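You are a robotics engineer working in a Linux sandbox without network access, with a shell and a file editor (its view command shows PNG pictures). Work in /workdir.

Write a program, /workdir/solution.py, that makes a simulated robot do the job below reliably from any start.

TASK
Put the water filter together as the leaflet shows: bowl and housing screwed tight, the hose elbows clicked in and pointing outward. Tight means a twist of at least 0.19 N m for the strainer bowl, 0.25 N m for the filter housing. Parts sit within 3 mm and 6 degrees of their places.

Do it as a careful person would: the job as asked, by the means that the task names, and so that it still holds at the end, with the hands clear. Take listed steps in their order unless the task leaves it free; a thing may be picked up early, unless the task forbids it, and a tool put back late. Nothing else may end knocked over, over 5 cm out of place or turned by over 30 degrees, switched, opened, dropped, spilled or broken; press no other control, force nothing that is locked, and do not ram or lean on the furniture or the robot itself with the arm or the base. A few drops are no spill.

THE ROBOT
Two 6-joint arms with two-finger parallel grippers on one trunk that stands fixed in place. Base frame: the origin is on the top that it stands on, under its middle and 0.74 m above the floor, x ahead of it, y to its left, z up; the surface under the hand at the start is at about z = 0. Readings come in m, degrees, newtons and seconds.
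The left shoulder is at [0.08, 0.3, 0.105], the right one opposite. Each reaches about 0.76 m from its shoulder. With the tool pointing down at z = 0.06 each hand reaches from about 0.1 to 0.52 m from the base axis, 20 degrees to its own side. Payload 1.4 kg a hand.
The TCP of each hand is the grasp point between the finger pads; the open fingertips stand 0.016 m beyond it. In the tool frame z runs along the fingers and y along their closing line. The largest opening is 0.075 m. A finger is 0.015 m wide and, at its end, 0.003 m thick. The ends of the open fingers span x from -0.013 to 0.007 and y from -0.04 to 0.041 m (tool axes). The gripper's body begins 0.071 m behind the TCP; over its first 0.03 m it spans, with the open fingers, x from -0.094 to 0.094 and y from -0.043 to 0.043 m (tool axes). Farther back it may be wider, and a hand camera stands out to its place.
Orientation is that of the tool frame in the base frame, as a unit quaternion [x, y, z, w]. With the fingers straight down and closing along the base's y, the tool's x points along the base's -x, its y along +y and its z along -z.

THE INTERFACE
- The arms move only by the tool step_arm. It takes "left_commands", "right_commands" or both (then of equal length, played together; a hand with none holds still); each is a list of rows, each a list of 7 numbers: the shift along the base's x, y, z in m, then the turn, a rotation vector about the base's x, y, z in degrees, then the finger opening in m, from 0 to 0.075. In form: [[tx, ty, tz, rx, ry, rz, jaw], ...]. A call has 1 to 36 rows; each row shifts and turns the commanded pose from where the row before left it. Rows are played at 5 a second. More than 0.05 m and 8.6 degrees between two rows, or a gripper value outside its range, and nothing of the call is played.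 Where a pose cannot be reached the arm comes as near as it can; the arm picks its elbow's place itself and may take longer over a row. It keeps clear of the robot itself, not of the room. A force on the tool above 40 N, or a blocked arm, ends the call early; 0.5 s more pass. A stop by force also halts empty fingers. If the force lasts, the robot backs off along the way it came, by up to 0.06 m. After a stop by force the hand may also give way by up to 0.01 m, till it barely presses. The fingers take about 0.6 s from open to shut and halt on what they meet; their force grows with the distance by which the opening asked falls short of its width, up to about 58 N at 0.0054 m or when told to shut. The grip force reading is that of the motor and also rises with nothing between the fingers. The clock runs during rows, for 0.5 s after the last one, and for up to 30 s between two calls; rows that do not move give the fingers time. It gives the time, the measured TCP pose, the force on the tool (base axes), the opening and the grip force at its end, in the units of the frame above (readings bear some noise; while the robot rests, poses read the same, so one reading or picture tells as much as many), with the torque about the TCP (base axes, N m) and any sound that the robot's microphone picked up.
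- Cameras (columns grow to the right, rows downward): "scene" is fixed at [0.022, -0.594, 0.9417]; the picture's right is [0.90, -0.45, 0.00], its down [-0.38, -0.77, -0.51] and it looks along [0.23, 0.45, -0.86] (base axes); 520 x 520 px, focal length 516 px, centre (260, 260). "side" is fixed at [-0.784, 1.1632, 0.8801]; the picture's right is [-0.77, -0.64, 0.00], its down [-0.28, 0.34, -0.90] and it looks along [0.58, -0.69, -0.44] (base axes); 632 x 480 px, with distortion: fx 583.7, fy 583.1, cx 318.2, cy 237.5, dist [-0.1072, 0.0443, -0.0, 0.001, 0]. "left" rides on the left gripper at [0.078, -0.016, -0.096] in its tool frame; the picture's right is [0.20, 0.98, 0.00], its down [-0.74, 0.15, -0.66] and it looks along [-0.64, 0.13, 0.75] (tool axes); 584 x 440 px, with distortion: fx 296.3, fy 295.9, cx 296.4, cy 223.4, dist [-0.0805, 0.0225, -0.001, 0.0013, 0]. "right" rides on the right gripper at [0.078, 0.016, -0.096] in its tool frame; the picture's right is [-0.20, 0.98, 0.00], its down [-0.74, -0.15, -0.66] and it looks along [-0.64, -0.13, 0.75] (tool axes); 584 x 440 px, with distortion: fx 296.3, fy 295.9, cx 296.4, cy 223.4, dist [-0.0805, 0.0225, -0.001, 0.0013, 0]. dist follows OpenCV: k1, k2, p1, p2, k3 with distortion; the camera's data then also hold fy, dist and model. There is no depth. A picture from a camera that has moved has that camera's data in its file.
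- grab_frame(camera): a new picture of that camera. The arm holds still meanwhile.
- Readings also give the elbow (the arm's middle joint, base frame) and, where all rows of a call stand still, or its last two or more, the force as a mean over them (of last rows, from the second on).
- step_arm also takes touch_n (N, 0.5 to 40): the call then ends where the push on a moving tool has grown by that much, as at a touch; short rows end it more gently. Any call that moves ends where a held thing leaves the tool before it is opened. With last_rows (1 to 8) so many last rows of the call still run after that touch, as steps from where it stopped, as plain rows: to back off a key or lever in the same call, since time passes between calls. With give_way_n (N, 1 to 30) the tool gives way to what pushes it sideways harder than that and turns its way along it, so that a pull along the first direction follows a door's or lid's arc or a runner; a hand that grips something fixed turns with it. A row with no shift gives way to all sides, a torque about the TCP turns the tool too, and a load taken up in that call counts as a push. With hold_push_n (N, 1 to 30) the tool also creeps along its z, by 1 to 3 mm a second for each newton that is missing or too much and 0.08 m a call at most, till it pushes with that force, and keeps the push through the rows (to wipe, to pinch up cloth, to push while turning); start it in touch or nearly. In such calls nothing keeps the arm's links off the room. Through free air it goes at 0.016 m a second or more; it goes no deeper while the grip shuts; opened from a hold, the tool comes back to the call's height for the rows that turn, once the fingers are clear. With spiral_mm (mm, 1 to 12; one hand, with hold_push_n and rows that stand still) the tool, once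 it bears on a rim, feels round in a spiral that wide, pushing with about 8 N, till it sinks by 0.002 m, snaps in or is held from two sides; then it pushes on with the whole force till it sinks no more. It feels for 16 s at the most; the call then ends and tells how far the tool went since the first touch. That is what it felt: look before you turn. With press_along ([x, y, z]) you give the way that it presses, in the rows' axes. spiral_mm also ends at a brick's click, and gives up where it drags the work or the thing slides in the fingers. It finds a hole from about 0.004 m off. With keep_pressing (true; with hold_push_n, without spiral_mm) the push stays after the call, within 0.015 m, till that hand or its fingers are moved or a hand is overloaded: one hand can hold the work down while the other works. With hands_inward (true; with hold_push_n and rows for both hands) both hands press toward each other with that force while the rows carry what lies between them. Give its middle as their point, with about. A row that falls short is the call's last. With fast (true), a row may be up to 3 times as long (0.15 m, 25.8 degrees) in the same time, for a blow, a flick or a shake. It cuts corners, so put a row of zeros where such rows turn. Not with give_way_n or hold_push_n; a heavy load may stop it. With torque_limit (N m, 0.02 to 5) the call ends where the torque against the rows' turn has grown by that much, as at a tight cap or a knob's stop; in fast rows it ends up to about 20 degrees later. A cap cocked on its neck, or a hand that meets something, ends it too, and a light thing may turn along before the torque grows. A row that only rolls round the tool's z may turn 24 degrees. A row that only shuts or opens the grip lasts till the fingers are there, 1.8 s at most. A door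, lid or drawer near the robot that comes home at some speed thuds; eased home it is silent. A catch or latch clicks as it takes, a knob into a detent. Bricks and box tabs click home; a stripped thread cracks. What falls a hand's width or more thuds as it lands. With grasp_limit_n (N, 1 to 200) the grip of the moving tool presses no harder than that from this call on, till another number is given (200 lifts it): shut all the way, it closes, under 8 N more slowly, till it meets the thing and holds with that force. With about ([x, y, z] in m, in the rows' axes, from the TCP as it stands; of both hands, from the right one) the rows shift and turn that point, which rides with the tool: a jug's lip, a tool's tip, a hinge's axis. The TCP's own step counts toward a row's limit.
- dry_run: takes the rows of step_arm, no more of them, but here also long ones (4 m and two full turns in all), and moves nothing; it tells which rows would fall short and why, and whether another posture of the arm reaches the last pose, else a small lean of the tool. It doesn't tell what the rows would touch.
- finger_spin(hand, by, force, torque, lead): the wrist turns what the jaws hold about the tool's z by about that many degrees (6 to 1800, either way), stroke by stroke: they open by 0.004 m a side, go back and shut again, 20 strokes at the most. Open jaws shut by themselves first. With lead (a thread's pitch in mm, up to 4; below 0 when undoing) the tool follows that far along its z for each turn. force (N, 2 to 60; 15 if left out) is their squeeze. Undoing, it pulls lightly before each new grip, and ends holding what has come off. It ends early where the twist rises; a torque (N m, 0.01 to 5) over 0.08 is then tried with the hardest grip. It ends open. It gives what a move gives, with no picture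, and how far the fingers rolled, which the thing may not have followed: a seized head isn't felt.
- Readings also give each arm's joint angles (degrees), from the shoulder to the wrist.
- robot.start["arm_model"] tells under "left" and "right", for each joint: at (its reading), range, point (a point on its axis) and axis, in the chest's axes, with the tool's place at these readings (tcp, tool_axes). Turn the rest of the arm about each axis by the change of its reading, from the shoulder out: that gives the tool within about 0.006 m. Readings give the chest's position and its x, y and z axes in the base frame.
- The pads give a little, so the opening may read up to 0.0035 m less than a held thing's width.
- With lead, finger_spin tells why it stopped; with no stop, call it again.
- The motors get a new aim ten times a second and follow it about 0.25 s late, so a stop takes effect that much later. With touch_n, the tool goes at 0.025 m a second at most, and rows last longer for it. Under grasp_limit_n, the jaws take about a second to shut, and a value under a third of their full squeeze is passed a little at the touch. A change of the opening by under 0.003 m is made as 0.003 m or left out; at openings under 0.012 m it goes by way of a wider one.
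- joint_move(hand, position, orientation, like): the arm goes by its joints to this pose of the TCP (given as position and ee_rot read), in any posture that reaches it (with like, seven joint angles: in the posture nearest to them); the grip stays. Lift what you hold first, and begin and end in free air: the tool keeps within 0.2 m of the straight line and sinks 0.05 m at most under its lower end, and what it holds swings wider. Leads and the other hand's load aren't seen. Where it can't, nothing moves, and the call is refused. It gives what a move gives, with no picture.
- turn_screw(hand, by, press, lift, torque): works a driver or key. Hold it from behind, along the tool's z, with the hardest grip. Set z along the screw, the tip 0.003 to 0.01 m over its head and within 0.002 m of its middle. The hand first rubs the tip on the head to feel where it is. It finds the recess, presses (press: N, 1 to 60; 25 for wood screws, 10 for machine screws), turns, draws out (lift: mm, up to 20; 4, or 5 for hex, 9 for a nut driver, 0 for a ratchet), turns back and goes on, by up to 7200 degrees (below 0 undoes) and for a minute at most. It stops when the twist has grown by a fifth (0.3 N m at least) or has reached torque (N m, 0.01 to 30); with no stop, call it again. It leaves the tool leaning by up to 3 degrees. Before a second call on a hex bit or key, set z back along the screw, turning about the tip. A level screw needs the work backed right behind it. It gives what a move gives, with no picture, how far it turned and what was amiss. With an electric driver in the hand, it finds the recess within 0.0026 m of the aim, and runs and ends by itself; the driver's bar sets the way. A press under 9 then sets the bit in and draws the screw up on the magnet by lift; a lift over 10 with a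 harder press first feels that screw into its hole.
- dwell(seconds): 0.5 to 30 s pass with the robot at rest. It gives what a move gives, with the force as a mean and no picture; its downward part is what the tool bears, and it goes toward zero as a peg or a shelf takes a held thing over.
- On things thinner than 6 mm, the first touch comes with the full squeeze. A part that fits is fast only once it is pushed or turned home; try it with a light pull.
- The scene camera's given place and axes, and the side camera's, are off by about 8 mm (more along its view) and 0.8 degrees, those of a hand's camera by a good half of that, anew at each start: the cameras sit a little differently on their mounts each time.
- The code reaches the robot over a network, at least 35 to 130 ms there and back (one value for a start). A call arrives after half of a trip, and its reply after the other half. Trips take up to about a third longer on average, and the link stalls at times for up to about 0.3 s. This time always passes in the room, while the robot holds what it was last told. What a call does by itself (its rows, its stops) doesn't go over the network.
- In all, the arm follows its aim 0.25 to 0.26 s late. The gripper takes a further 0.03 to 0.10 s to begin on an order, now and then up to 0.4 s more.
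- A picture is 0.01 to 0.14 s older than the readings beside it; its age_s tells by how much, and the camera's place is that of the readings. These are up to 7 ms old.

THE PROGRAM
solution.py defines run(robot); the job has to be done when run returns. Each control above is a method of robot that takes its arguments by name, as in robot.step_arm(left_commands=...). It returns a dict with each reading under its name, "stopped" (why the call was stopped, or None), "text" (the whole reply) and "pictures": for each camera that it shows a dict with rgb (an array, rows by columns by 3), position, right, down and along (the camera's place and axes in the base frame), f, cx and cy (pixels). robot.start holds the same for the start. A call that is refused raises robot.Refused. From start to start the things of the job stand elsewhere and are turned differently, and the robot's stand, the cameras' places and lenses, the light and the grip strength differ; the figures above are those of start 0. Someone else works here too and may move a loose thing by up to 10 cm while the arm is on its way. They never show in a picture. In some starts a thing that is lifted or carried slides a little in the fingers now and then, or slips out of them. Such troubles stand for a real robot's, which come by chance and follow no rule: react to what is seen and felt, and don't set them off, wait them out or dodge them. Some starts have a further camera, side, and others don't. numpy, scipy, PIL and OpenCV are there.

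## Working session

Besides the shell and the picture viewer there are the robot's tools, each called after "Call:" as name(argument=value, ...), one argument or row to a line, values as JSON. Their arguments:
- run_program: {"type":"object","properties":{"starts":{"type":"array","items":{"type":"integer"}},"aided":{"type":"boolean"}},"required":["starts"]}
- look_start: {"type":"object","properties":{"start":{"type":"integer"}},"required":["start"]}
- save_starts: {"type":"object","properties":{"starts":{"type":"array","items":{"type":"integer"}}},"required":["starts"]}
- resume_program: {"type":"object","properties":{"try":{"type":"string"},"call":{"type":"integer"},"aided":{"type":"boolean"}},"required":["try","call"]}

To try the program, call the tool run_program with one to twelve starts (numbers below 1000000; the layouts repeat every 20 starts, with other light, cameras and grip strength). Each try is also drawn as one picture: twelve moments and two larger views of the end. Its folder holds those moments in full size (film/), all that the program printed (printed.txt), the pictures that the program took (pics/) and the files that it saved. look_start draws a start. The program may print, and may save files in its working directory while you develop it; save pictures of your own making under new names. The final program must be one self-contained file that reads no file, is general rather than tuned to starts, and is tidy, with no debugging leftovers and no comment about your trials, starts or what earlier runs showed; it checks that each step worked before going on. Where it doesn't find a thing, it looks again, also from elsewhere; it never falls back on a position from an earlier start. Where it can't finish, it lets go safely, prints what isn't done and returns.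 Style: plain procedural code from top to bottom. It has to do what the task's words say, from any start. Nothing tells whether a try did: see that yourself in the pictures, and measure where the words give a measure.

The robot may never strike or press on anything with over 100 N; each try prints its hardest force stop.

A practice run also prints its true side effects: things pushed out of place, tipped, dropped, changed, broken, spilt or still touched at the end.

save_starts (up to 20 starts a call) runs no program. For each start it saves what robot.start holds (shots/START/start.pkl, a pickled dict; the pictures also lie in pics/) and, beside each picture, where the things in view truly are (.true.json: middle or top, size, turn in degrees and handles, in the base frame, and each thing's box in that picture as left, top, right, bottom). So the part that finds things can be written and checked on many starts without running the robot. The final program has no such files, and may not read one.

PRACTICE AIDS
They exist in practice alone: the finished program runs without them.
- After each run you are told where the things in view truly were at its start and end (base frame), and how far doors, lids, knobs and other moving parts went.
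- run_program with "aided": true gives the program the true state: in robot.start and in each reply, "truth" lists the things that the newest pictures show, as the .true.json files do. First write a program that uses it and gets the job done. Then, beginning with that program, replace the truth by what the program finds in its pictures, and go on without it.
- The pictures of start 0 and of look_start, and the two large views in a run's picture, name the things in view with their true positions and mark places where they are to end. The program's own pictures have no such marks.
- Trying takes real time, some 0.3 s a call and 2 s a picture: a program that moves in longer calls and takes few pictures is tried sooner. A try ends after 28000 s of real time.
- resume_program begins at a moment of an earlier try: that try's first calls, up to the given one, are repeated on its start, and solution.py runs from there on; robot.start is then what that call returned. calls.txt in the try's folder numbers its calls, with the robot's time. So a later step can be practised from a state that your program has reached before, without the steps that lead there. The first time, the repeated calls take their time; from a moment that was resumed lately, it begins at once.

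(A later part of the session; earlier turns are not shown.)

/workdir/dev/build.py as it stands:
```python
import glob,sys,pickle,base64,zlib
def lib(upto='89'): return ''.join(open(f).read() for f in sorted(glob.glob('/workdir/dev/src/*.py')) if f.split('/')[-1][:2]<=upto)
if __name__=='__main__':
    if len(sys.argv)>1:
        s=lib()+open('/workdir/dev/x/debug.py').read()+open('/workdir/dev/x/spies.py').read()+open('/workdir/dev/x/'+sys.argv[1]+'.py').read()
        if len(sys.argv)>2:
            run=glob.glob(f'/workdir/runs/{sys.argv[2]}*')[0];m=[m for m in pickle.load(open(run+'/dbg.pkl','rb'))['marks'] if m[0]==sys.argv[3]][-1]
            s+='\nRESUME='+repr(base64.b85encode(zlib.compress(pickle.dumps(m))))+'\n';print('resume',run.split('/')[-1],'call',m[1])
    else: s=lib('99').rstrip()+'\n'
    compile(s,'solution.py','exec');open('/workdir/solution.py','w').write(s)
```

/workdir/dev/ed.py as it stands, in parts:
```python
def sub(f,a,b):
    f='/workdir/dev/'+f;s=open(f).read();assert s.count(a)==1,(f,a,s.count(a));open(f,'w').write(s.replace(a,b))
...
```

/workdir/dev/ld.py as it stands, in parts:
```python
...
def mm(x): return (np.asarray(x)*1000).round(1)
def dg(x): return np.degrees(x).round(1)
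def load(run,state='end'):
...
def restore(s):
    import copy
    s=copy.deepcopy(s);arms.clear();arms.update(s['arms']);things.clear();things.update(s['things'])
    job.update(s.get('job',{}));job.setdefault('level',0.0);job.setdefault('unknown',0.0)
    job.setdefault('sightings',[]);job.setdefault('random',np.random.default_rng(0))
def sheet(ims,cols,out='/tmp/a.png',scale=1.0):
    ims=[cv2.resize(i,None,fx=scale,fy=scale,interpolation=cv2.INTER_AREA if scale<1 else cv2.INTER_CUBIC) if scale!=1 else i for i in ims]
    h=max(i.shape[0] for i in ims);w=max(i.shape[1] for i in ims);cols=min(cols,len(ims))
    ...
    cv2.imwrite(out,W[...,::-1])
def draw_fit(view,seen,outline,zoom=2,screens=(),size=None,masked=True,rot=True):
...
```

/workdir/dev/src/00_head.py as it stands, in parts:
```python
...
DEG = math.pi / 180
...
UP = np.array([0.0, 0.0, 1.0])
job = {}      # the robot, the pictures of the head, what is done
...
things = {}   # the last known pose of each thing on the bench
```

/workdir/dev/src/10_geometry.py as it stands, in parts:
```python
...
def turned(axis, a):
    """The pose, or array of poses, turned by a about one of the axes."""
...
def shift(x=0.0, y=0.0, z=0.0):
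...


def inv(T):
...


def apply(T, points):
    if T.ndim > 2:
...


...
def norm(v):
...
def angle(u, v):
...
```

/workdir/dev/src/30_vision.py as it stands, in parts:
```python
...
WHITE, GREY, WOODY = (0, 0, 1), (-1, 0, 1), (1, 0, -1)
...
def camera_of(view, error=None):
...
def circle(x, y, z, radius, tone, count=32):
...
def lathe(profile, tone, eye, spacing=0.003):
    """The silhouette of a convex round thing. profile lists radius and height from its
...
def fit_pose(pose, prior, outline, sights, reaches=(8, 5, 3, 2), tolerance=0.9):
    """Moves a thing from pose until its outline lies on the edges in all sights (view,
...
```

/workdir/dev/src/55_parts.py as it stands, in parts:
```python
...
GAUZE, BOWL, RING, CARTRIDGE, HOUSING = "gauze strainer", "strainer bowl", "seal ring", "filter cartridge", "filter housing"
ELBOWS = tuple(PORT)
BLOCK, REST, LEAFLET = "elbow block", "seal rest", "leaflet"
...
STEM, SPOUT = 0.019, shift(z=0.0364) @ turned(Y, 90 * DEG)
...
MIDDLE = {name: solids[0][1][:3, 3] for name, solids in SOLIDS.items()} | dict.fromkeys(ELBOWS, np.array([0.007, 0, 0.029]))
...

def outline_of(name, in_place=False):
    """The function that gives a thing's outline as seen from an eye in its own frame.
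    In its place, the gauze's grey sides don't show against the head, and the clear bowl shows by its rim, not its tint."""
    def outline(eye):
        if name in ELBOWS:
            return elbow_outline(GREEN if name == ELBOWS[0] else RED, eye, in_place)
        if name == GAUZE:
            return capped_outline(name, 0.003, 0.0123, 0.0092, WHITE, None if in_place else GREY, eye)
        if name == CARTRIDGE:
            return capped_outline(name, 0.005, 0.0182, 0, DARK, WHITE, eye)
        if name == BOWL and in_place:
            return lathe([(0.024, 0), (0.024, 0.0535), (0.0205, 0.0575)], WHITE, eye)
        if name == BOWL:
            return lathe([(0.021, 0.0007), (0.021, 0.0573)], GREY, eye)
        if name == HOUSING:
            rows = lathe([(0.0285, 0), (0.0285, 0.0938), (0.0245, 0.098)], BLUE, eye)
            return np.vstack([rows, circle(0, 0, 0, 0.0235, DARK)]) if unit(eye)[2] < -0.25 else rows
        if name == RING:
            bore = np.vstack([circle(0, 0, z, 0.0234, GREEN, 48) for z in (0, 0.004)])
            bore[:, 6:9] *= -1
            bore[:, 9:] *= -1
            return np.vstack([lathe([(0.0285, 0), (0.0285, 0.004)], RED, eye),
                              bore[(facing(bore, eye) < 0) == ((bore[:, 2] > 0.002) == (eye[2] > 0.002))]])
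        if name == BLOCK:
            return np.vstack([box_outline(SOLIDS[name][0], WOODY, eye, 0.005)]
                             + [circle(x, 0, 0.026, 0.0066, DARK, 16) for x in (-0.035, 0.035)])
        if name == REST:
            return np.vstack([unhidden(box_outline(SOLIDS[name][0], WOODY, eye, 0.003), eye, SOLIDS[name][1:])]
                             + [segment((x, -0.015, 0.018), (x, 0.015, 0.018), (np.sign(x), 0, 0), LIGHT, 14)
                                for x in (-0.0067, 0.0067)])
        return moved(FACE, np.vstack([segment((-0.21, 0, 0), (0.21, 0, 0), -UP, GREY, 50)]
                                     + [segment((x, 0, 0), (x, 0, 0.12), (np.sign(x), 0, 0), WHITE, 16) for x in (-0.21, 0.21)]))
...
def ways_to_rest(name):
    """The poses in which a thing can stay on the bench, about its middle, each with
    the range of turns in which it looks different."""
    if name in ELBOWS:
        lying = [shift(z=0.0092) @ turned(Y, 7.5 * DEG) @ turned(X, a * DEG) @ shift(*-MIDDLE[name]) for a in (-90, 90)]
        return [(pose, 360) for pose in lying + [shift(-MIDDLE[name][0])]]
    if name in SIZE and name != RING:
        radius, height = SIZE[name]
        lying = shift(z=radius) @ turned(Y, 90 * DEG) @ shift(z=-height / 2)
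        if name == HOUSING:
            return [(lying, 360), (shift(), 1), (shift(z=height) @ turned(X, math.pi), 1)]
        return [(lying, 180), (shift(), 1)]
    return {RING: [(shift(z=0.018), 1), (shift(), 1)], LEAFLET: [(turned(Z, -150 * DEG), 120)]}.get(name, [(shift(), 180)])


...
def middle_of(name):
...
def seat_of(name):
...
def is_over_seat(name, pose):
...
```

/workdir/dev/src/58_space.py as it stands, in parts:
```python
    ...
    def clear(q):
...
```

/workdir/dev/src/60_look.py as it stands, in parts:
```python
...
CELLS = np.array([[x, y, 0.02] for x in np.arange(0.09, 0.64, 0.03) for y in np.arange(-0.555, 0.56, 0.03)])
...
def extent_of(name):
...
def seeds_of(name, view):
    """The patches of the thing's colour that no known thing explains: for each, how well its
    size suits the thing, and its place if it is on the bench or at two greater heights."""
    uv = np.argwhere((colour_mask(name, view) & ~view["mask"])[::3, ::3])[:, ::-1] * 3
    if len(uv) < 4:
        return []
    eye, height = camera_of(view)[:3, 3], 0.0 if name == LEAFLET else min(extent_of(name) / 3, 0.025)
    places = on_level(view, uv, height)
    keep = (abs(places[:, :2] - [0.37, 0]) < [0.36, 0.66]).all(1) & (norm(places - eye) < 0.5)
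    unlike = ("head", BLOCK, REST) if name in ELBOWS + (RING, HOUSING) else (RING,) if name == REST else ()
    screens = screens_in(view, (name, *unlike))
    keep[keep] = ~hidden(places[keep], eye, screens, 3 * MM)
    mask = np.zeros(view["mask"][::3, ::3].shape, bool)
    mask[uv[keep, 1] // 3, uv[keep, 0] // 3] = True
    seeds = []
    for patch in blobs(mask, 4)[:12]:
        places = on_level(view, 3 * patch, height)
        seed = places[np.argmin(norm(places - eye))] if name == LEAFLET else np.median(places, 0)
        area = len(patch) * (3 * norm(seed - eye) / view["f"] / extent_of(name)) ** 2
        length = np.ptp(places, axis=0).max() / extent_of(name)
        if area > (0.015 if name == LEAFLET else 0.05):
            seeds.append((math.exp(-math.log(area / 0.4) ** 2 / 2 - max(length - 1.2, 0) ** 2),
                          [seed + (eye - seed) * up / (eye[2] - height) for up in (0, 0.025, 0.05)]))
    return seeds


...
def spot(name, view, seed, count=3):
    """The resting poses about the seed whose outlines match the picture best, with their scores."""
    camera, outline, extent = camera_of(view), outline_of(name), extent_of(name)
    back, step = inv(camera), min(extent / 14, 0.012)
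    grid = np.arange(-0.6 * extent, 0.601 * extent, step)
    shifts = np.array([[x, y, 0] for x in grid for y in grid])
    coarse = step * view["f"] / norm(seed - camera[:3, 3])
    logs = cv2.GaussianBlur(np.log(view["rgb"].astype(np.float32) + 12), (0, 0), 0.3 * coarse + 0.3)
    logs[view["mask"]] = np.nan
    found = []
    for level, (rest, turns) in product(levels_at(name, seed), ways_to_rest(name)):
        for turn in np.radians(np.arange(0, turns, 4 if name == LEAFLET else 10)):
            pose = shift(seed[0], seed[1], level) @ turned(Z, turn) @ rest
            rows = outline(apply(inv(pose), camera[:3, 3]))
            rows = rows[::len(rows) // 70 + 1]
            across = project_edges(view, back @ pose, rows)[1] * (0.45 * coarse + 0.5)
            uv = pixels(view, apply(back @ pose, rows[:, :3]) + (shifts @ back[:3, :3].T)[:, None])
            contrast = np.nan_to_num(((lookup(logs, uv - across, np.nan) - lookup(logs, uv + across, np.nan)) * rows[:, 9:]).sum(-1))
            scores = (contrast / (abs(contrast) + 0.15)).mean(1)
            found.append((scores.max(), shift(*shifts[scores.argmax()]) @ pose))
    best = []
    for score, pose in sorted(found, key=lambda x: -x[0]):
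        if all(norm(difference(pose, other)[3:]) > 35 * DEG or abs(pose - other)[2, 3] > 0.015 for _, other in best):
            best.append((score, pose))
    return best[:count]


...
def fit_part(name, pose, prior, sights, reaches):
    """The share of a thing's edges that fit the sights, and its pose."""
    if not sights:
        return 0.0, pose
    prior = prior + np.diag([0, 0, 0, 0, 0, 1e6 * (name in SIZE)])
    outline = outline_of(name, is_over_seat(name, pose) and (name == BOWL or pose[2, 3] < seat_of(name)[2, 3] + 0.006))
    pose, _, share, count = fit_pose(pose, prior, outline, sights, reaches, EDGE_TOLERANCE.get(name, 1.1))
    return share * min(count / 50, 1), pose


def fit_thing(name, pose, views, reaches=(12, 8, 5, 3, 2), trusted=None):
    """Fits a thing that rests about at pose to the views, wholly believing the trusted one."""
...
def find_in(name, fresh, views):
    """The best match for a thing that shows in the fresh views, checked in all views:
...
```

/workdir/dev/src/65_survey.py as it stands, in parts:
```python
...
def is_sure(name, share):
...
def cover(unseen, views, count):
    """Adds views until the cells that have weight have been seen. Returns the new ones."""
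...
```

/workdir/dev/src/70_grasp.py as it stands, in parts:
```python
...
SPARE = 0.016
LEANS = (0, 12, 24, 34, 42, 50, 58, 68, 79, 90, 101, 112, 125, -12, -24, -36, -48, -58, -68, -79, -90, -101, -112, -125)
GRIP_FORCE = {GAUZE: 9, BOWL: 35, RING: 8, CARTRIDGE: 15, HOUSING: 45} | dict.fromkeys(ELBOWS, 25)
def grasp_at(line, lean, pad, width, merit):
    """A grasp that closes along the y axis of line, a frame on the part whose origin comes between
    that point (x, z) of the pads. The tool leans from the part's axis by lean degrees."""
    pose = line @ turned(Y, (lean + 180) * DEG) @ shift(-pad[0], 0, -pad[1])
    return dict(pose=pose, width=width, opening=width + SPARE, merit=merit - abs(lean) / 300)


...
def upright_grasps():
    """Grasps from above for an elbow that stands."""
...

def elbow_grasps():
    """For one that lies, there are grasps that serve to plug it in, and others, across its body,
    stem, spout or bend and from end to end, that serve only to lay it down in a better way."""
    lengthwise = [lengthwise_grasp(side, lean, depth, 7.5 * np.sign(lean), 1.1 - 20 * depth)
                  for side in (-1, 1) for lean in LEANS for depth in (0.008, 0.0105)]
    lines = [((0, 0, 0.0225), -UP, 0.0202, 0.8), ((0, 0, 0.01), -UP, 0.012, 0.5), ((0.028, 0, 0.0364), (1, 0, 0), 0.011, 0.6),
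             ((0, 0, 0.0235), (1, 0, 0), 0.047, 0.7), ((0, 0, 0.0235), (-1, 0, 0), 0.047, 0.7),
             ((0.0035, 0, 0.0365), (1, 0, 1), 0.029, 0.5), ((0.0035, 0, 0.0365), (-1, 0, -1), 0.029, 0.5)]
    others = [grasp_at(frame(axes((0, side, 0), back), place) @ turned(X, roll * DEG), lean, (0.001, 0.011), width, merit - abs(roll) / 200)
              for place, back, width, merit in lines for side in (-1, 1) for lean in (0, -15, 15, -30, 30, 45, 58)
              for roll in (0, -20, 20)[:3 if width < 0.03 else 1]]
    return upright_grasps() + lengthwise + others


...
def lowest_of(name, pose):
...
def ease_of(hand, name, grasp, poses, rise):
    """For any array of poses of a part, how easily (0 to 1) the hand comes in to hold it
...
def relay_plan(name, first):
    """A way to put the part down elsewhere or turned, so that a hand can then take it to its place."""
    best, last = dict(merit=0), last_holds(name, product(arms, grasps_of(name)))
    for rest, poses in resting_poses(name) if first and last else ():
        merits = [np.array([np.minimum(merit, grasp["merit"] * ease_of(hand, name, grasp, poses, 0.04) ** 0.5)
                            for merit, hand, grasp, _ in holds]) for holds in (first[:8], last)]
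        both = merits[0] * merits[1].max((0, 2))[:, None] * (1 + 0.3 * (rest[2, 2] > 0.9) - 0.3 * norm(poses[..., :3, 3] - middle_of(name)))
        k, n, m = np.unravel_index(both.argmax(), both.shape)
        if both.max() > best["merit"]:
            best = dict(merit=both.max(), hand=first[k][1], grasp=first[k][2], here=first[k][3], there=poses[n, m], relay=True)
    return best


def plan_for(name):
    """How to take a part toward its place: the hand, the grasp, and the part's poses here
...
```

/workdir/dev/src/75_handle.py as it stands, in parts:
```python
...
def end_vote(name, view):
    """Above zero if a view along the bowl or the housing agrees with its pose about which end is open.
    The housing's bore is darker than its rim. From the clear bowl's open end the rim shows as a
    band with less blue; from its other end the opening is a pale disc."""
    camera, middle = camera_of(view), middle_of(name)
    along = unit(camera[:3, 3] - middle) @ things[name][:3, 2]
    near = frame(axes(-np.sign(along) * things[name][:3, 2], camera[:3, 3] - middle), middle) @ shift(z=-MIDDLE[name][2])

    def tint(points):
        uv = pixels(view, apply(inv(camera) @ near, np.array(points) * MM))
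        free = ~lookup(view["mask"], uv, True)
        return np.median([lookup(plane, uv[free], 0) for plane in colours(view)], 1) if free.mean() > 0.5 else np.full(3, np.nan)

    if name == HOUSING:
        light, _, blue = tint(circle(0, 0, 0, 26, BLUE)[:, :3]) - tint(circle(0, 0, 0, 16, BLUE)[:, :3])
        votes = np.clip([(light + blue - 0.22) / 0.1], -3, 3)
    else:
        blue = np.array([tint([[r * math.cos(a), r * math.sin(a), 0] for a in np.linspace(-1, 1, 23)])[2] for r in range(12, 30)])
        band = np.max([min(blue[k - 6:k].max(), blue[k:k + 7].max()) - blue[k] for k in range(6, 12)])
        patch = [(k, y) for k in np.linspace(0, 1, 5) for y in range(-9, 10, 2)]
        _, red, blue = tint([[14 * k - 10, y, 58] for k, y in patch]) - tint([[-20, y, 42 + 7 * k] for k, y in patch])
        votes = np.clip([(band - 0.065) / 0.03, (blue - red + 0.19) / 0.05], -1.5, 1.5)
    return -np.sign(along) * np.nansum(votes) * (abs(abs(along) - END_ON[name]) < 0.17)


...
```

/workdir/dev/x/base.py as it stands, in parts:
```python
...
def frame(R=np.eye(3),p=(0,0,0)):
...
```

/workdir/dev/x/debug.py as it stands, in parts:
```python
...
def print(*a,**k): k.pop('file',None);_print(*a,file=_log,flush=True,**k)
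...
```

View /tmp/a.png

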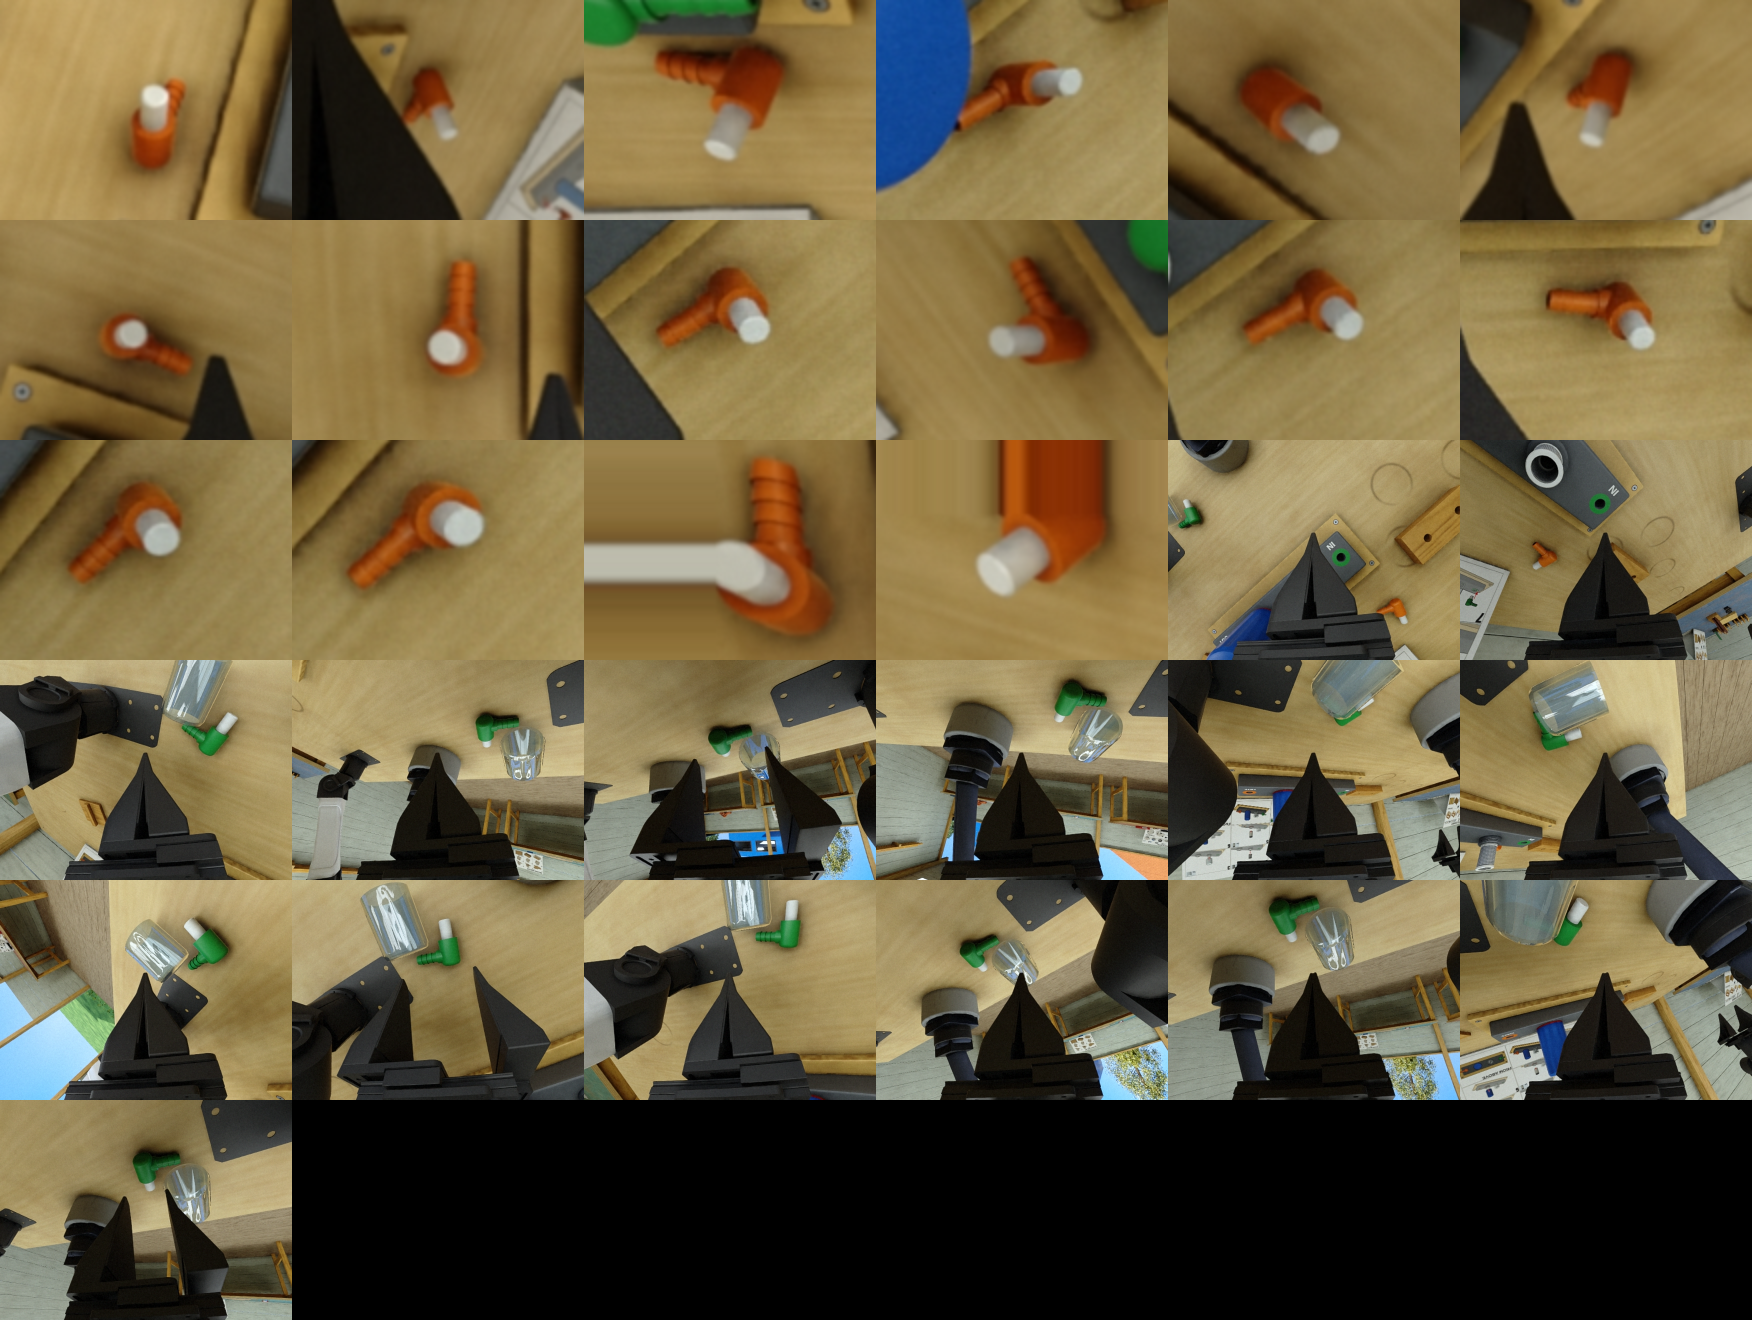

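```bash
cd /workdir/dev && cat ed.py && grep -n 'outline_of\|CELLS' src/*.py x/*.py | cut -c1-170; cp -r src src_043; cat > e1.py <<'E'
from ed import *
sub('55_parts','''def outline_of(name, in_place=False):
    """The function that gives a thing's outline as seen from an eye in its own frame.
    In its place, the gauze's grey sides don't show against the head, and the clear bowl shows by its rim, not its tint."""
    def outline(eye):''','''def outline_of(name, pose):
    """The function that gives the outline of a thing at about this pose, as seen from an eye in its own frame.
    In its place, the gauze's grey sides don't show against the head, and the clear bowl shows by its rim, not its tint."""
    in_place = is_over_seat(name, pose) and (name == BOWL or pose[2, 3] < seat_of(name)[2, 3] + 0.006)

    def outline(eye):''')
sub('55_parts','''            return lathe([(0.021, 0.0007), (0.021, 0.0573)], GREY, eye)''','''            return lathe([(0.024 if pose[2, 2] < -0.8 else 0.021, 0.0007), (0.021, 0.0573)], GREY, eye)''')
sub('55_parts','''        return [(pose, 360) for pose in lying + [shift(-MIDDLE[name][0])]]''','''        on_its_head = shift(z=0.0178) @ turned(Y, 11 * DEG) @ turned(X, math.pi) @ shift(*-MIDDLE[name])
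        return [(pose, 360) for pose in lying + [shift(-MIDDLE[name][0]), on_its_head]]''')
sub('55_parts','''        if name == HOUSING:
            return [(lying, 360), (shift(), 1), (shift(z=height) @ turned(X, math.pi), 1)]
        return [(lying, 180), (shift(), 1)]''','''        mouth_up = [(shift(z=height) @ turned(X, math.pi), 1)] * (name in (BOWL, HOUSING))
        return [(lying, 360 if name == HOUSING else 180), (shift(), 1)] + mouth_up''')
sub('60_look','''    camera, outline, extent = camera_of(view), outline_of(name), extent_of(name)''','''    camera, extent = camera_of(view), extent_of(name)''')
sub('60_look','''rows = outline(apply(inv(pose), camera[:3, 3]))''','''rows = outline_of(name, pose)(apply(inv(pose), camera[:3, 3]))''')
sub('60_look','''    outline = outline_of(name, is_over_seat(name, pose) and (name == BOWL or pose[2, 3] < seat_of(name)[2, 3] + 0.006))
    pose, _, share, count = fit_pose(pose, prior, outline, sights''','''    pose, _, share, count = fit_pose(pose, prior, outline_of(name, pose), sights''')
E
python3 e1.py; cat > t62.py <<'E'
from ld import *
import time
def tell(p):
    g=p['grasp'];return f"{p['hand']} merit {p['merit']:.2f} lean {np.degrees(angle(g['pose'][:3,2],-UP))*np.sign(g['pose'][2,0]):.0f} w{g['width']*1000:.0f}"+(f" RELAY to {p['there'][:3,3].round(2)} z{p['there'][:3,2].round(1)}" if p['relay'] else '')
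ims=[]
for run,name,a in (('043_start32',BOWL,54),('043_start31',ELBOWS[1],173)):
    D,V=load(run)
    for n in (2,4,6,8):
        restore(V[a+n-1]['state']);things.pop(name,None)
        share,pose,c=find_in(name,V[a+n-2:a+n],V[a:a+n])
        print(name,n,round(share,2),c,None if pose is None else (mm(apply(pose,MIDDLE[name])),dg(angle(pose[:3,2],UP)),pose[2,:3],mm(lowest_of(name,pose))))
        if pose is not None and share>0.5: best=pose
    things[name]=best;job['unknown']=0
    for v in V[a:a+8]:
        print(v['n'],round(fit_thing(name,best,[v])[0],2),end=' ')
        ims.append(draw_fit(v,inv(camera_of(v))@best,outline_of(name,best),3,size=(400,400)))
    for i in range(3):
        try: p=plan_for(name);print(tell(p))
        except Unfinished as e: print(e);break
        if not p['relay']: break
        things[name]=p['there']
sheet(ims,4)
E
python3 t62.py
```

```text
def sub(f,a,b):
    f='/workdir/dev/'+f;s=open(f).read();assert s.count(a)==1,(f,a,s.count(a));open(f,'w').write(s.replace(a,b))
def cut(f,a,b,new):
    """replace from the start of a up to the start of b (or the end)"""
    f='/workdir/dev/'+f;s=open(f).read();assert s.count(a)==1,(f,a,s.count(a));i=s.index(a);j=s.index(b,i+1) if b else len(s);open(f,'w').write(s[:i]+new+s[j:])
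src/55_parts.py:51:def outline_of(name, in_place=False):
src/60_look.py:3:CELLS = np.array([[x, y, 0.02] for x in np.arange(0.09, 0.64, 0.03) for y in np.arange(-0.555, 0.56, 0.03)])
src/60_look.py:71:    aims = CELLS[job["random"].choice(len(CELLS), 200, p=unseen / unseen.sum())]
src/60_look.py:72:    view = look_at(free_hands(), CELLS, (0.22, 0.32), (40, 85), unseen / min(unseen.sum(), 150 * unseen.max()), aims)
src/60_look.py:74:        seen = in_sight(dict(view, mask=hand_mask(view, 20)), camera_of(view), CELLS, 0.42)
src/60_look.py:75:        seen &= ~hidden(CELLS, camera_of(view)[:3, 3], screens_in(view))
src/60_look.py:147:    camera, outline, extent = camera_of(view), outline_of(name), extent_of(name)
src/60_look.py:191:    outline = outline_of(name, is_over_seat(name, pose) and (name == BOWL or pose[2, 3] < seat_of(name)[2, 3] + 0.006))
src/65_survey.py:22:    return np.exp(-norm((CELLS - place)[:, :2] / radius) ** 2) + 1e-3
src/65_survey.py:70:    while len(fresh) < count and (unseen > 0).sum() > 0.02 * len(CELLS):
src/65_survey.py:89:        cover(np.ones(len(CELLS)), views, 14)
src/70_grasp.py:117:    spots = np.vstack([middle_of(name), CELLS[abs(CELLS[:, 1]) < 0.47]]) * [1, 1, 0]
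strainer bowl 2 0.4 2 (array([270.4, 397.8,  29.1]), np.float64(0.0), array([0.0005, 0.0002, 1.    ]), np.float64(0.1))
strainer bowl 4 0.43 3 (array([272. , 398.5,  29.1]), np.float64(0.0), array([ 0.0002, -0.0003,  1.    ]), np.float64(0.1))
strainer bowl 6 0.47 3 (array([271.2, 397. ,  29.2]), np.float64(0.1), array([0.0005, 0.0009, 1.    ]), np.float64(0.2))
strainer bowl 8 0.43 3 (array([271.3, 397.3,  29.2]), np.float64(0.1), array([0.0004, 0.0011, 1.    ]), np.float64(0.2))Traceback (most recent call last):
  File "/workdir/dev/e1.py", line 2, in <module>
    sub('55_parts','''def outline_of(name, in_place=False):
    ~~~^^^^^^^^^^^^^^^^^^^^^^^^^^^^^^^^^^^^^^^^^^^^^^^^^^^^
        """The function that gives a thing's outline as seen from an eye in its own frame.
        ^^^^^^^^^^^^^^^^^^^^^^^^^^^^^^^^^^^^^^^^^^^^^^^^^^^^^^^^^^^^^^^^^^^^^^^^^^^^^^^^^^
    ...<5 lines>...
    
    
        def outline(eye):''')
        ^^^^^^^^^^^^^^^^^^^^^
  File "/workdir/dev/ed.py", line 2, in sub
    f='/workdir/dev/'+f;s=open(f).read();assert s.count(a)==1,(f,a,s.count(a));open(f,'w').write(s.replace(a,b))
                          ~~~~^^^
FileNotFoundError: [Errno 2] No such file or directory: '/workdir/dev/55_parts'
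Traceback (most recent call last):
  File "/workdir/dev/t62.py", line 13, in <module>
    things[name]=best;job['unknown']=0
                 ^^^^
NameError: name 'best' is not defined
```

```bash
cd /workdir/dev && sed -i "s#f='/workdir/dev/'+f;#f='/workdir/dev/'+(f if '.' in f else 'src/'+f+'.py');#" ed.py && python3 e1.py && python3 t62.py
```

```text
strainer bowl 2 0.6 2 (array([273.1, 396.3,  29. ]), np.float64(180.0), array([-0.0008, -0.0001, -1.    ]), np.float64(0.0))
strainer bowl 4 0.62 3 (array([273.8, 398. ,  28.9]), np.float64(179.9), array([-0.0011, -0.0009, -1.    ]), np.float64(-0.1))
strainer bowl 6 0.61 3 (array([272.5, 396.9,  29. ]), np.float64(180.0), array([-0.0007,  0.0004, -1.    ]), np.float64(-0.0))
strainer bowl 8 0.62 3 (array([274. , 398.1,  28.9]), np.float64(179.9), array([-0.0013, -0.001 , -1.    ]), np.float64(-0.1))
54 0.64 55 0.64 56 0.65 57 0.21 58 0.65 59 0.61 60 0.63 61 0.0 left merit 0.18 lean 125 w48 RELAY to [0.24 0.31 0.02] z[-0. -1.  0.]
right merit 0.77 lean 42 w48
orange elbow 2 0.96 2 (array([383.5,   8.2,  17.6]), np.float64(168.5), array([-0.1992, -0.0042, -0.98  ]), np.float64(-1.2))
orange elbow 4 0.96 3 (array([383.5,   7.5,  17.7]), np.float64(168.7), array([-0.1959, -0.0018, -0.9806]), np.float64(-1.0))
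orange elbow 6 0.98 3 (array([383.3,   7.4,  17.9]), np.float64(168.9), array([-0.1929, -0.0042, -0.9812]), np.float64(-0.8))
orange elbow 8 0.97 3 (array([383.3,   7.5,  18.3]), np.float64(169.0), array([-0.1908, -0.0045, -0.9816]), np.float64(-0.3))
173 0.99 174 0.99 175 0.0 176 0.96 177 0.96 178 1.0 179 0.94 180 0.89 no hand can bring the orange elbow from where it lies to its place
```

View /tmp/a.png

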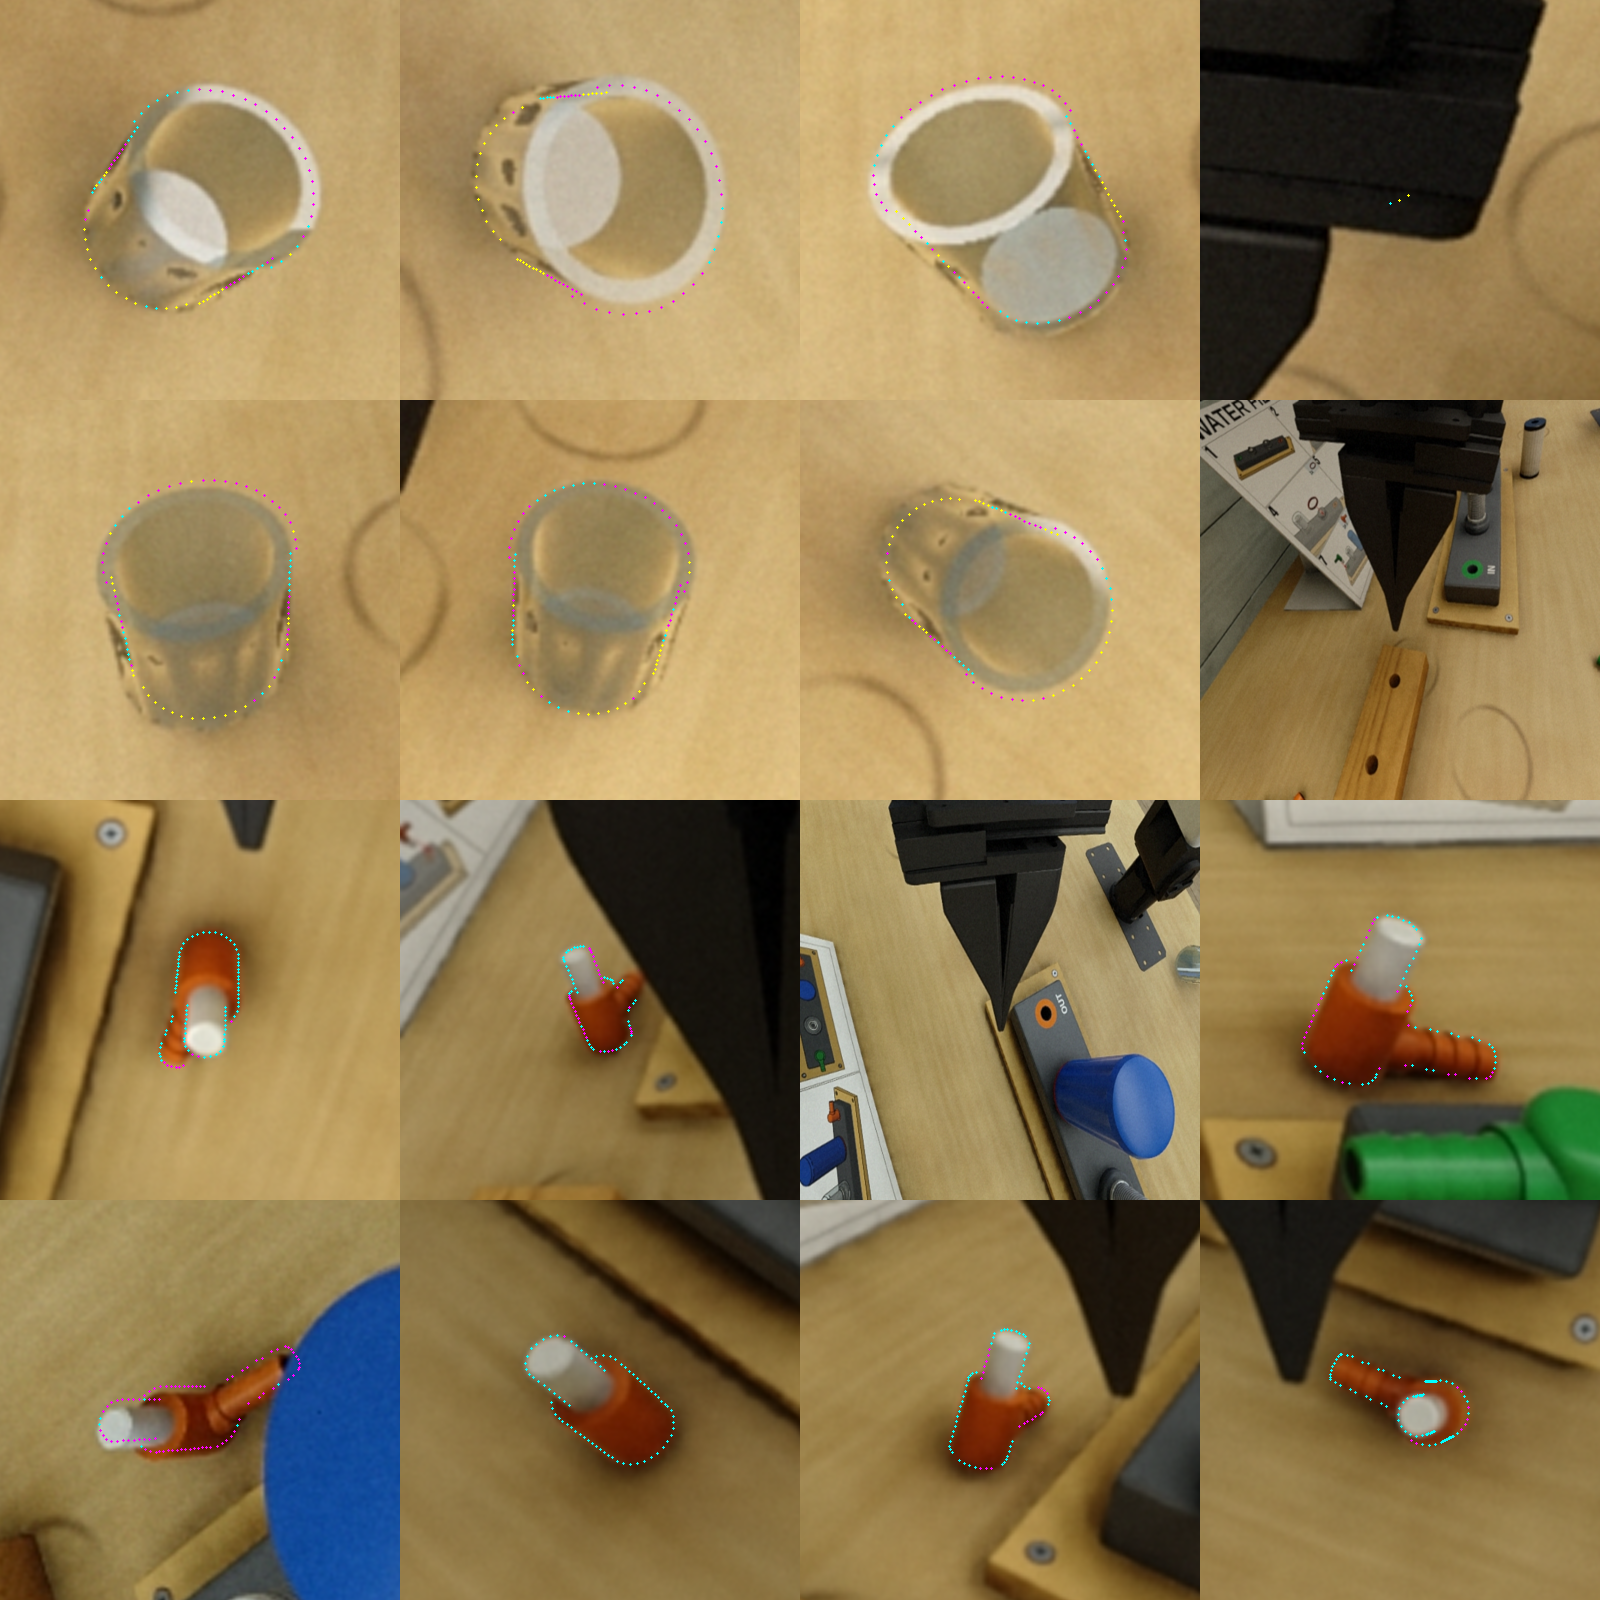

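```bash
cd /workdir/dev && cat > e2.py <<'E'
from ed import *
sub('55_parts','''        if name == BOWL:
            return lathe([(0.024 if pose[2, 2] < -0.8 else 0.021, 0.0007), (0.021, 0.0573)], GREY, eye)''','''        if name == BOWL and pose[2, 2] < -0.8:
            return np.vstack([circle(0, 0, 0, 0.024, GREY, 48), circle(0, 0, 0, 0.0198, WOODY, 40)])
        if name == BOWL:
            return lathe([(0.021, 0.0007), (0.021, 0.0573)], GREY, eye)''')
sub('70_grasp','''101, 112, 125, -12, -24, -36, -48, -58, -68, -79, -90, -101, -112, -125)''','''101, 112, 125, 138, -12, -24, -36, -48, -58, -68, -79, -90, -101, -112, -125, -138)''')
sub('70_grasp','''    return dict(pose=pose, width=width, opening=width + SPARE, merit=merit - abs(lean) / 300)''','''    return dict(pose=pose, width=width, opening=width + SPARE, merit=merit - abs(lean) / 300, tipped=shift())''')
sub('70_grasp','''def elbow_grasps():''','''def toppling_grasps():
    """Grasps by the stem for an elbow that stands on its head. It is put down tipped, and sinks on its side."""
    return [dict(grasp_at(shift(z=0.01) @ turned(Z, spin * DEG) @ turned(Y, math.pi), lean, (0.001, 0.008), 0.012, 0.6),
                 tipped=SPOUT @ turned(Z, tip * DEG) @ inv(SPOUT)) for spin in (-90, 90) for lean in (0, -20, 20) for tip in (-50, 50)]


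def elbow_grasps():''')
sub('70_grasp','''    return upright_grasps() + lengthwise + others''','''    return upright_grasps() + toppling_grasps() + lengthwise + others''')
sub('70_grasp','''ease_of(hand, name, grasp, poses, 0.04) ** 0.5)''','''ease_of(hand, name, grasp, poses @ grasp["tipped"], 0.04) ** 0.5)''')
sub('70_grasp','''            best = dict(merit=both.max(), hand=first[k][1], grasp=first[k][2], here=first[k][3], there=poses[n, m], relay=True)''','''            _, hand, grasp, here = first[k]
            best = dict(merit=both.max(), hand=hand, grasp=grasp, here=here, there=poses[n, m] @ grasp["tipped"], relay=True)''')
E
python3 e2.py && python3 t62.py; cat mc.py mc2.py
```

```text
strainer bowl 2 0.89 2 (array([271.9, 396. ,  28.9]), np.float64(180.0), array([-0.0001,  0.0007, -1.    ]), np.float64(-0.1))
strainer bowl 4 0.91 3 (array([272.7, 396.4,  28.9]), np.float64(180.0), array([-0.0005,  0.0002, -1.    ]), np.float64(-0.1))
strainer bowl 6 0.92 3 (array([272.3, 396.1,  28.9]), np.float64(180.0), array([-0.0003,  0.0003, -1.    ]), np.float64(-0.1))
strainer bowl 8 0.92 3 (array([272.3, 396.1,  28.9]), np.float64(180.0), array([-0.0004,  0.0002, -1.    ]), np.float64(-0.1))
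54 0.86 55 0.9 56 0.95 57 0.0 58 0.98 59 0.98 60 0.97 61 0.0 left merit 0.19 lean -138 w48 RELAY to [0.21 0.13 0.02] z[-0. -1.  0.]
right merit 0.77 lean 42 w48
orange elbow 2 0.96 2 (array([383.5,   8.2,  17.6]), np.float64(168.5), array([-0.1992, -0.0042, -0.98  ]), np.float64(-1.2))
orange elbow 4 0.96 3 (array([383.5,   7.5,  17.7]), np.float64(168.7), array([-0.1959, -0.0018, -0.9806]), np.float64(-1.0))
orange elbow 6 0.98 3 (array([383.3,   7.4,  17.9]), np.float64(168.9), array([-0.1929, -0.0042, -0.9812]), np.float64(-0.8))
orange elbow 8 0.97 3 (array([383.3,   7.5,  18.3]), np.float64(169.0), array([-0.1908, -0.0045, -0.9816]), np.float64(-0.3))
173 0.99 174 0.99 175 0.0 176 0.96 177 0.96 178 1.0 179 0.94 180 0.89 right merit 0.34 lean 180 w12 RELAY to [ 0.45 -0.33  0.04] z[ 0.1  0.6 -0.8]
right merit 0.46 lean 105 w20 RELAY to [ 0.43 -0.4   0.01] z[0. 1. 0.]
right merit 0.69 lean 50 w48
from ld import *
import time
def states():
    out=[]
    for r in sorted(glob.glob('/workdir/runs/*')):
        if r.split('/')[-1]<'020' or not os.path.exists(r+'/dbg.pkl'): continue
        D=pickle.load(open(r+'/dbg.pkl','rb'))
        for m in D['marks']:
            if m[0]=='survey' and len(m[2]['things'])==11: out.append((r.split('/')[-1],m[2]))
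    return out
def prepare(s,name):
    restore(s)
    for a in arms.values(): a['failed']=[]
    for n in PARTS[:PARTS.index(name)]: things[n]=seat_of(n)
def gapto(name,pose,solids): return nearness(pose[None],skin(SOLIDS[name],0.004),solids,0.3)[0]
def displaced(name,rng):
    m=middle_of(name)
    for _ in range(200):
        a=rng.uniform(0,7);p=m[:2]+rng.uniform(0.03,0.1)*np.array([math.cos(a),math.sin(a)])
        ways=ways_to_rest(name)
        rest=ways[rng.integers(2)][0] if name in ELBOWS else ways[0][0] if name in (BOWL,HOUSING) else ways[1][0]
        pose=shift(*p)@turned(Z,rng.uniform(0,7))@rest
        if gapto(name,pose,solids_of((name,))+fixed_solids())>0.002 and p[0]>0.08 and abs(p[1])<0.58: return pose
def near(name):
    d=[(gapto(name,things[name],placed(things[n],SOLIDS[n])),n.split()[-1]) for n in things if n!=name]+[(gapto(name,things[name],fixed_solids()),'robot')]
    return ' '.join(f'{n}{x*1000:.0f}' for x,n in sorted(d)[:2])
if __name__=='__main__':
    S=states();rng=np.random.default_rng(1);N=int(sys.argv[2])
    for name in [PARTS[int(k)] for k in sys.argv[1]]:
        bad=0;tot=0;t=time.time()
        for run,s in S:
            for k in range(N):
                prepare(s,name)
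                if k: things[name]=displaced(name,rng)
                job['level']=min(lowest_of(name,things[name]),0.002);tot+=1
                if not first_holds(name):
                    bad+=1;print('   ',run,k,middle_of(name).round(2)[:2],near(name))
        print(name,bad,'/',tot,round(time.time()-t),'s',flush=True)
from mc import *
def tell(p):
    g=p['grasp'];return f"{p['hand'][0]}{p['merit']:.2f}/l{np.degrees(angle(g['pose'][:3,2],-UP))*np.sign(g['pose'][2,0]):.0f}/w{g['width']*1000:.0f}+{(g['opening']-g['width'])*1000:.0f}"+('R' if p['relay'] else '')
S=states();rng=np.random.default_rng(int(sys.argv[3]));N=int(sys.argv[2])
for name in [PARTS[int(k)] for k in sys.argv[1]]:
    for run,s in S:
        for k in range(N):
            prepare(s,name);t=time.time()
            if k: things[name]=displaced(name,rng)
            out=f'{name} {run} {k} {middle_of(name).round(2)[:2]} {near(name)}: '
            _,_,free,narrows=WAY_DOWN[name];lowest,top=free+0.007*(name==RING),narrows[0][0]+HOVER+0.004
            try:
                for i in range(4):
                    p=plan_for(name);out+=tell(p)+' '
                    if not p['relay']: break
                    things[name]=p['there']
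                else: out+='LOOP'
            except Unfinished as e: out+='FAIL '+str(e)
            print(out,round(time.time()-t),'s',flush=True)
```

```bash
cd /workdir/dev && cat > e3.py <<'E'
from ed import *
sub('60_look','''CELLS = np.array([[x, y, 0.02] for x in np.arange(0.09, 0.64, 0.03) for y in np.arange(-0.555, 0.56, 0.03)])''','''CELLS = np.array([[x, y, 0.02] for x in np.arange(-0.03, 0.64, 0.03) for y in np.arange(-0.675, 0.68, 0.03)])
IN_FRONT = (CELLS[:, 0] > 0.08) & (abs(CELLS[:, 1]) < 0.56)''')
sub('60_look','''(abs(places[:, :2] - [0.37, 0]) < [0.36, 0.66])''','''(abs(places[:, :2] - [0.34, 0]) < [0.39, 0.72])''')
sub('65_survey','''cover(np.ones(len(CELLS)), views, 14)''','''cover(1.0 * (IN_FRONT | (attempt > 0)), views, 14)''')
sub('70_grasp','''CELLS[abs(CELLS[:, 1]) < 0.47]''','''CELLS[IN_FRONT & (abs(CELLS[:, 1]) < 0.47)]''')
E
python3 e3.py; cat > t63.py <<'E'
from ld import *
import time
for r in sorted(glob.glob('/workdir/runs/*'))[int(sys.argv[1])::2]:
    if r.split('/')[-1]<'026' or not os.path.exists(r+'/dbg.pkl'): continue
    try: D,V=load(r)
    except Exception as e: continue
    m=[m for m in D['marks'] if m[0]=='survey']
    if not m: continue
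    views=[v for v in V if v['call']<=m[0][1]]
    restore(m[0][2]);old=dict(things);things.clear();things['head']=old['head'];out=r.split('/')[-1];t=time.time()
    for name in [LEAFLET, HOUSING, RING, REST, BLOCK, *ELBOWS, CARTRIDGE, GAUZE, BOWL]:
        share,pose,c=find_in(name,views,views)
        if is_sure(name,share) and c>1:
            things[name]=pose
            d=norm(middle_of(name)-apply(old[name],MIDDLE[name])) if name in old else 9;a=abs(pose[2,2]-old[name][2,2]) if name in old else 9
            out+=f' {share:.2f}'+(f'[{name} {d*1000:.0f}mm {a:.1f}]' if d>0.004 or a>0.2 else '')
        else: out+=f' [{name} MISSED {share:.2f}/{c}]'
    print(out,round(time.time()-t),flush=True)
E
export OMP_NUM_THREADS=1; (python3 t63.py 0 > /tmp/o0 2>&1 &  python3 t63.py 1 > /tmp/o1 2>&1; wait); cat /tmp/o0 /tmp/o1
```

```text
Still running in the background as job /tmp/bash_jobs.1000/64ca71aceb12 (pid 5666).
```

```bash
cat /tmp/bash_jobs.1000/64ca71aceb12/std*
```

```text
029_start12 1.00 0.97 0.95 0.87 0.96 0.91 0.97 0.90 0.86 0.87 52
029_start14 0.99 0.98 0.95 0.90 1.00 1.00 0.98 0.84 0.84 0.67 53
030_start16 1.00 0.99 0.96 0.88 0.97 0.98 0.96 0.93 0.98 0.86 46
030_start18 1.00 [filter housing MISSED 0.63/3] 0.92 0.93 0.99 0.94[green elbow 4mm 0.0] 0.98 0.94 0.89 [strainer bowl MISSED 0.62/3] 71
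030_start34 0.98 0.97 0.95 0.87 0.97 1.00 0.95 0.92 0.88 0.76 51
038_start16 0.98 1.00 0.96 0.94 0.99 1.00 0.96 0.91 0.98 0.88 54
038_start24 0.92 0.97 0.95 0.95 0.91 0.92 0.91 0.94 0.94 0.72 50
038_start38 0.97 0.94 0.95 0.94 0.99 0.91 0.95 0.95 0.92 [strainer bowl MISSED 0.42/3] 57
042_start22 1.00 0.98 0.98 0.88 0.94 0.89 0.99 1.00 0.83 0.73 52
042_start27 0.98 1.00 0.96 0.77 0.97 0.98 0.90 0.90 0.92 [strainer bowl MISSED 0.60/3] 55
042_start30 0.99 0.99 0.98 0.85 0.96 1.00 0.95 0.94 0.95 0.81 49
042_start40 1.00 0.98[filter housing 5mm 0.0] 0.91 0.89 0.94 0.96 0.96 0.87 0.82 0.72 56
043_start29 0.95 0.98 0.94 0.84 0.95 0.88 0.93 0.88 0.92 0.62 49
043_start32 0.99 0.98 0.96 0.76 1.00 0.96 0.90 0.90 0.90 0.81 39
029_start11 0.95 1.00 0.94 0.72 0.94 0.85 1.00 0.88 0.96 0.80 54
029_start13 0.83 0.98 0.92 0.88 0.99 0.92 0.97 0.95 0.86 0.77 50
030_start15 0.90 1.00 0.98 0.93 0.98 0.94 0.92 0.88 0.94 0.69 48
030_start17 0.97 0.99 0.97 0.93 0.99 0.97 0.85 0.88 0.89 0.77 59
030_start19 1.00 0.93 0.97 0.91 0.94 0.95 0.94 0.94 0.92 0.67 56
038_start23 0.99 1.00 0.97 0.88 0.98 0.99 0.93 0.87 0.91 0.75 49
038_start35 0.98 0.98 0.98 0.88 0.97 [green elbow MISSED 0.53/3] 0.89 0.92 0.96 0.80 57
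038_start54 0.98 0.98 0.96 0.84 0.98 1.00 0.94 0.89 0.89 0.89 48
042_start21 0.98 0.97 0.94 0.90 0.98 0.95 0.93 0.94 0.93 0.86 58
042_start25 0.98 0.95 0.95 0.86 0.97 0.91 0.93 0.92 0.85 0.76 60
042_start28 0.90 1.00 0.93 0.91 0.84 0.91 0.97 0.92 0.89 0.81 47
042_start36 1.00 0.99 0.98 0.87 0.99 0.97 0.98 0.91 0.95 0.81 55
043_start26 1.00 0.96 0.92 0.87 0.99 0.98 0.97 0.91 0.90 0.63 48
043_start31 0.95 0.99 0.98 0.83 0.99 0.89 0.99 0.91 0.94 0.68 53
```

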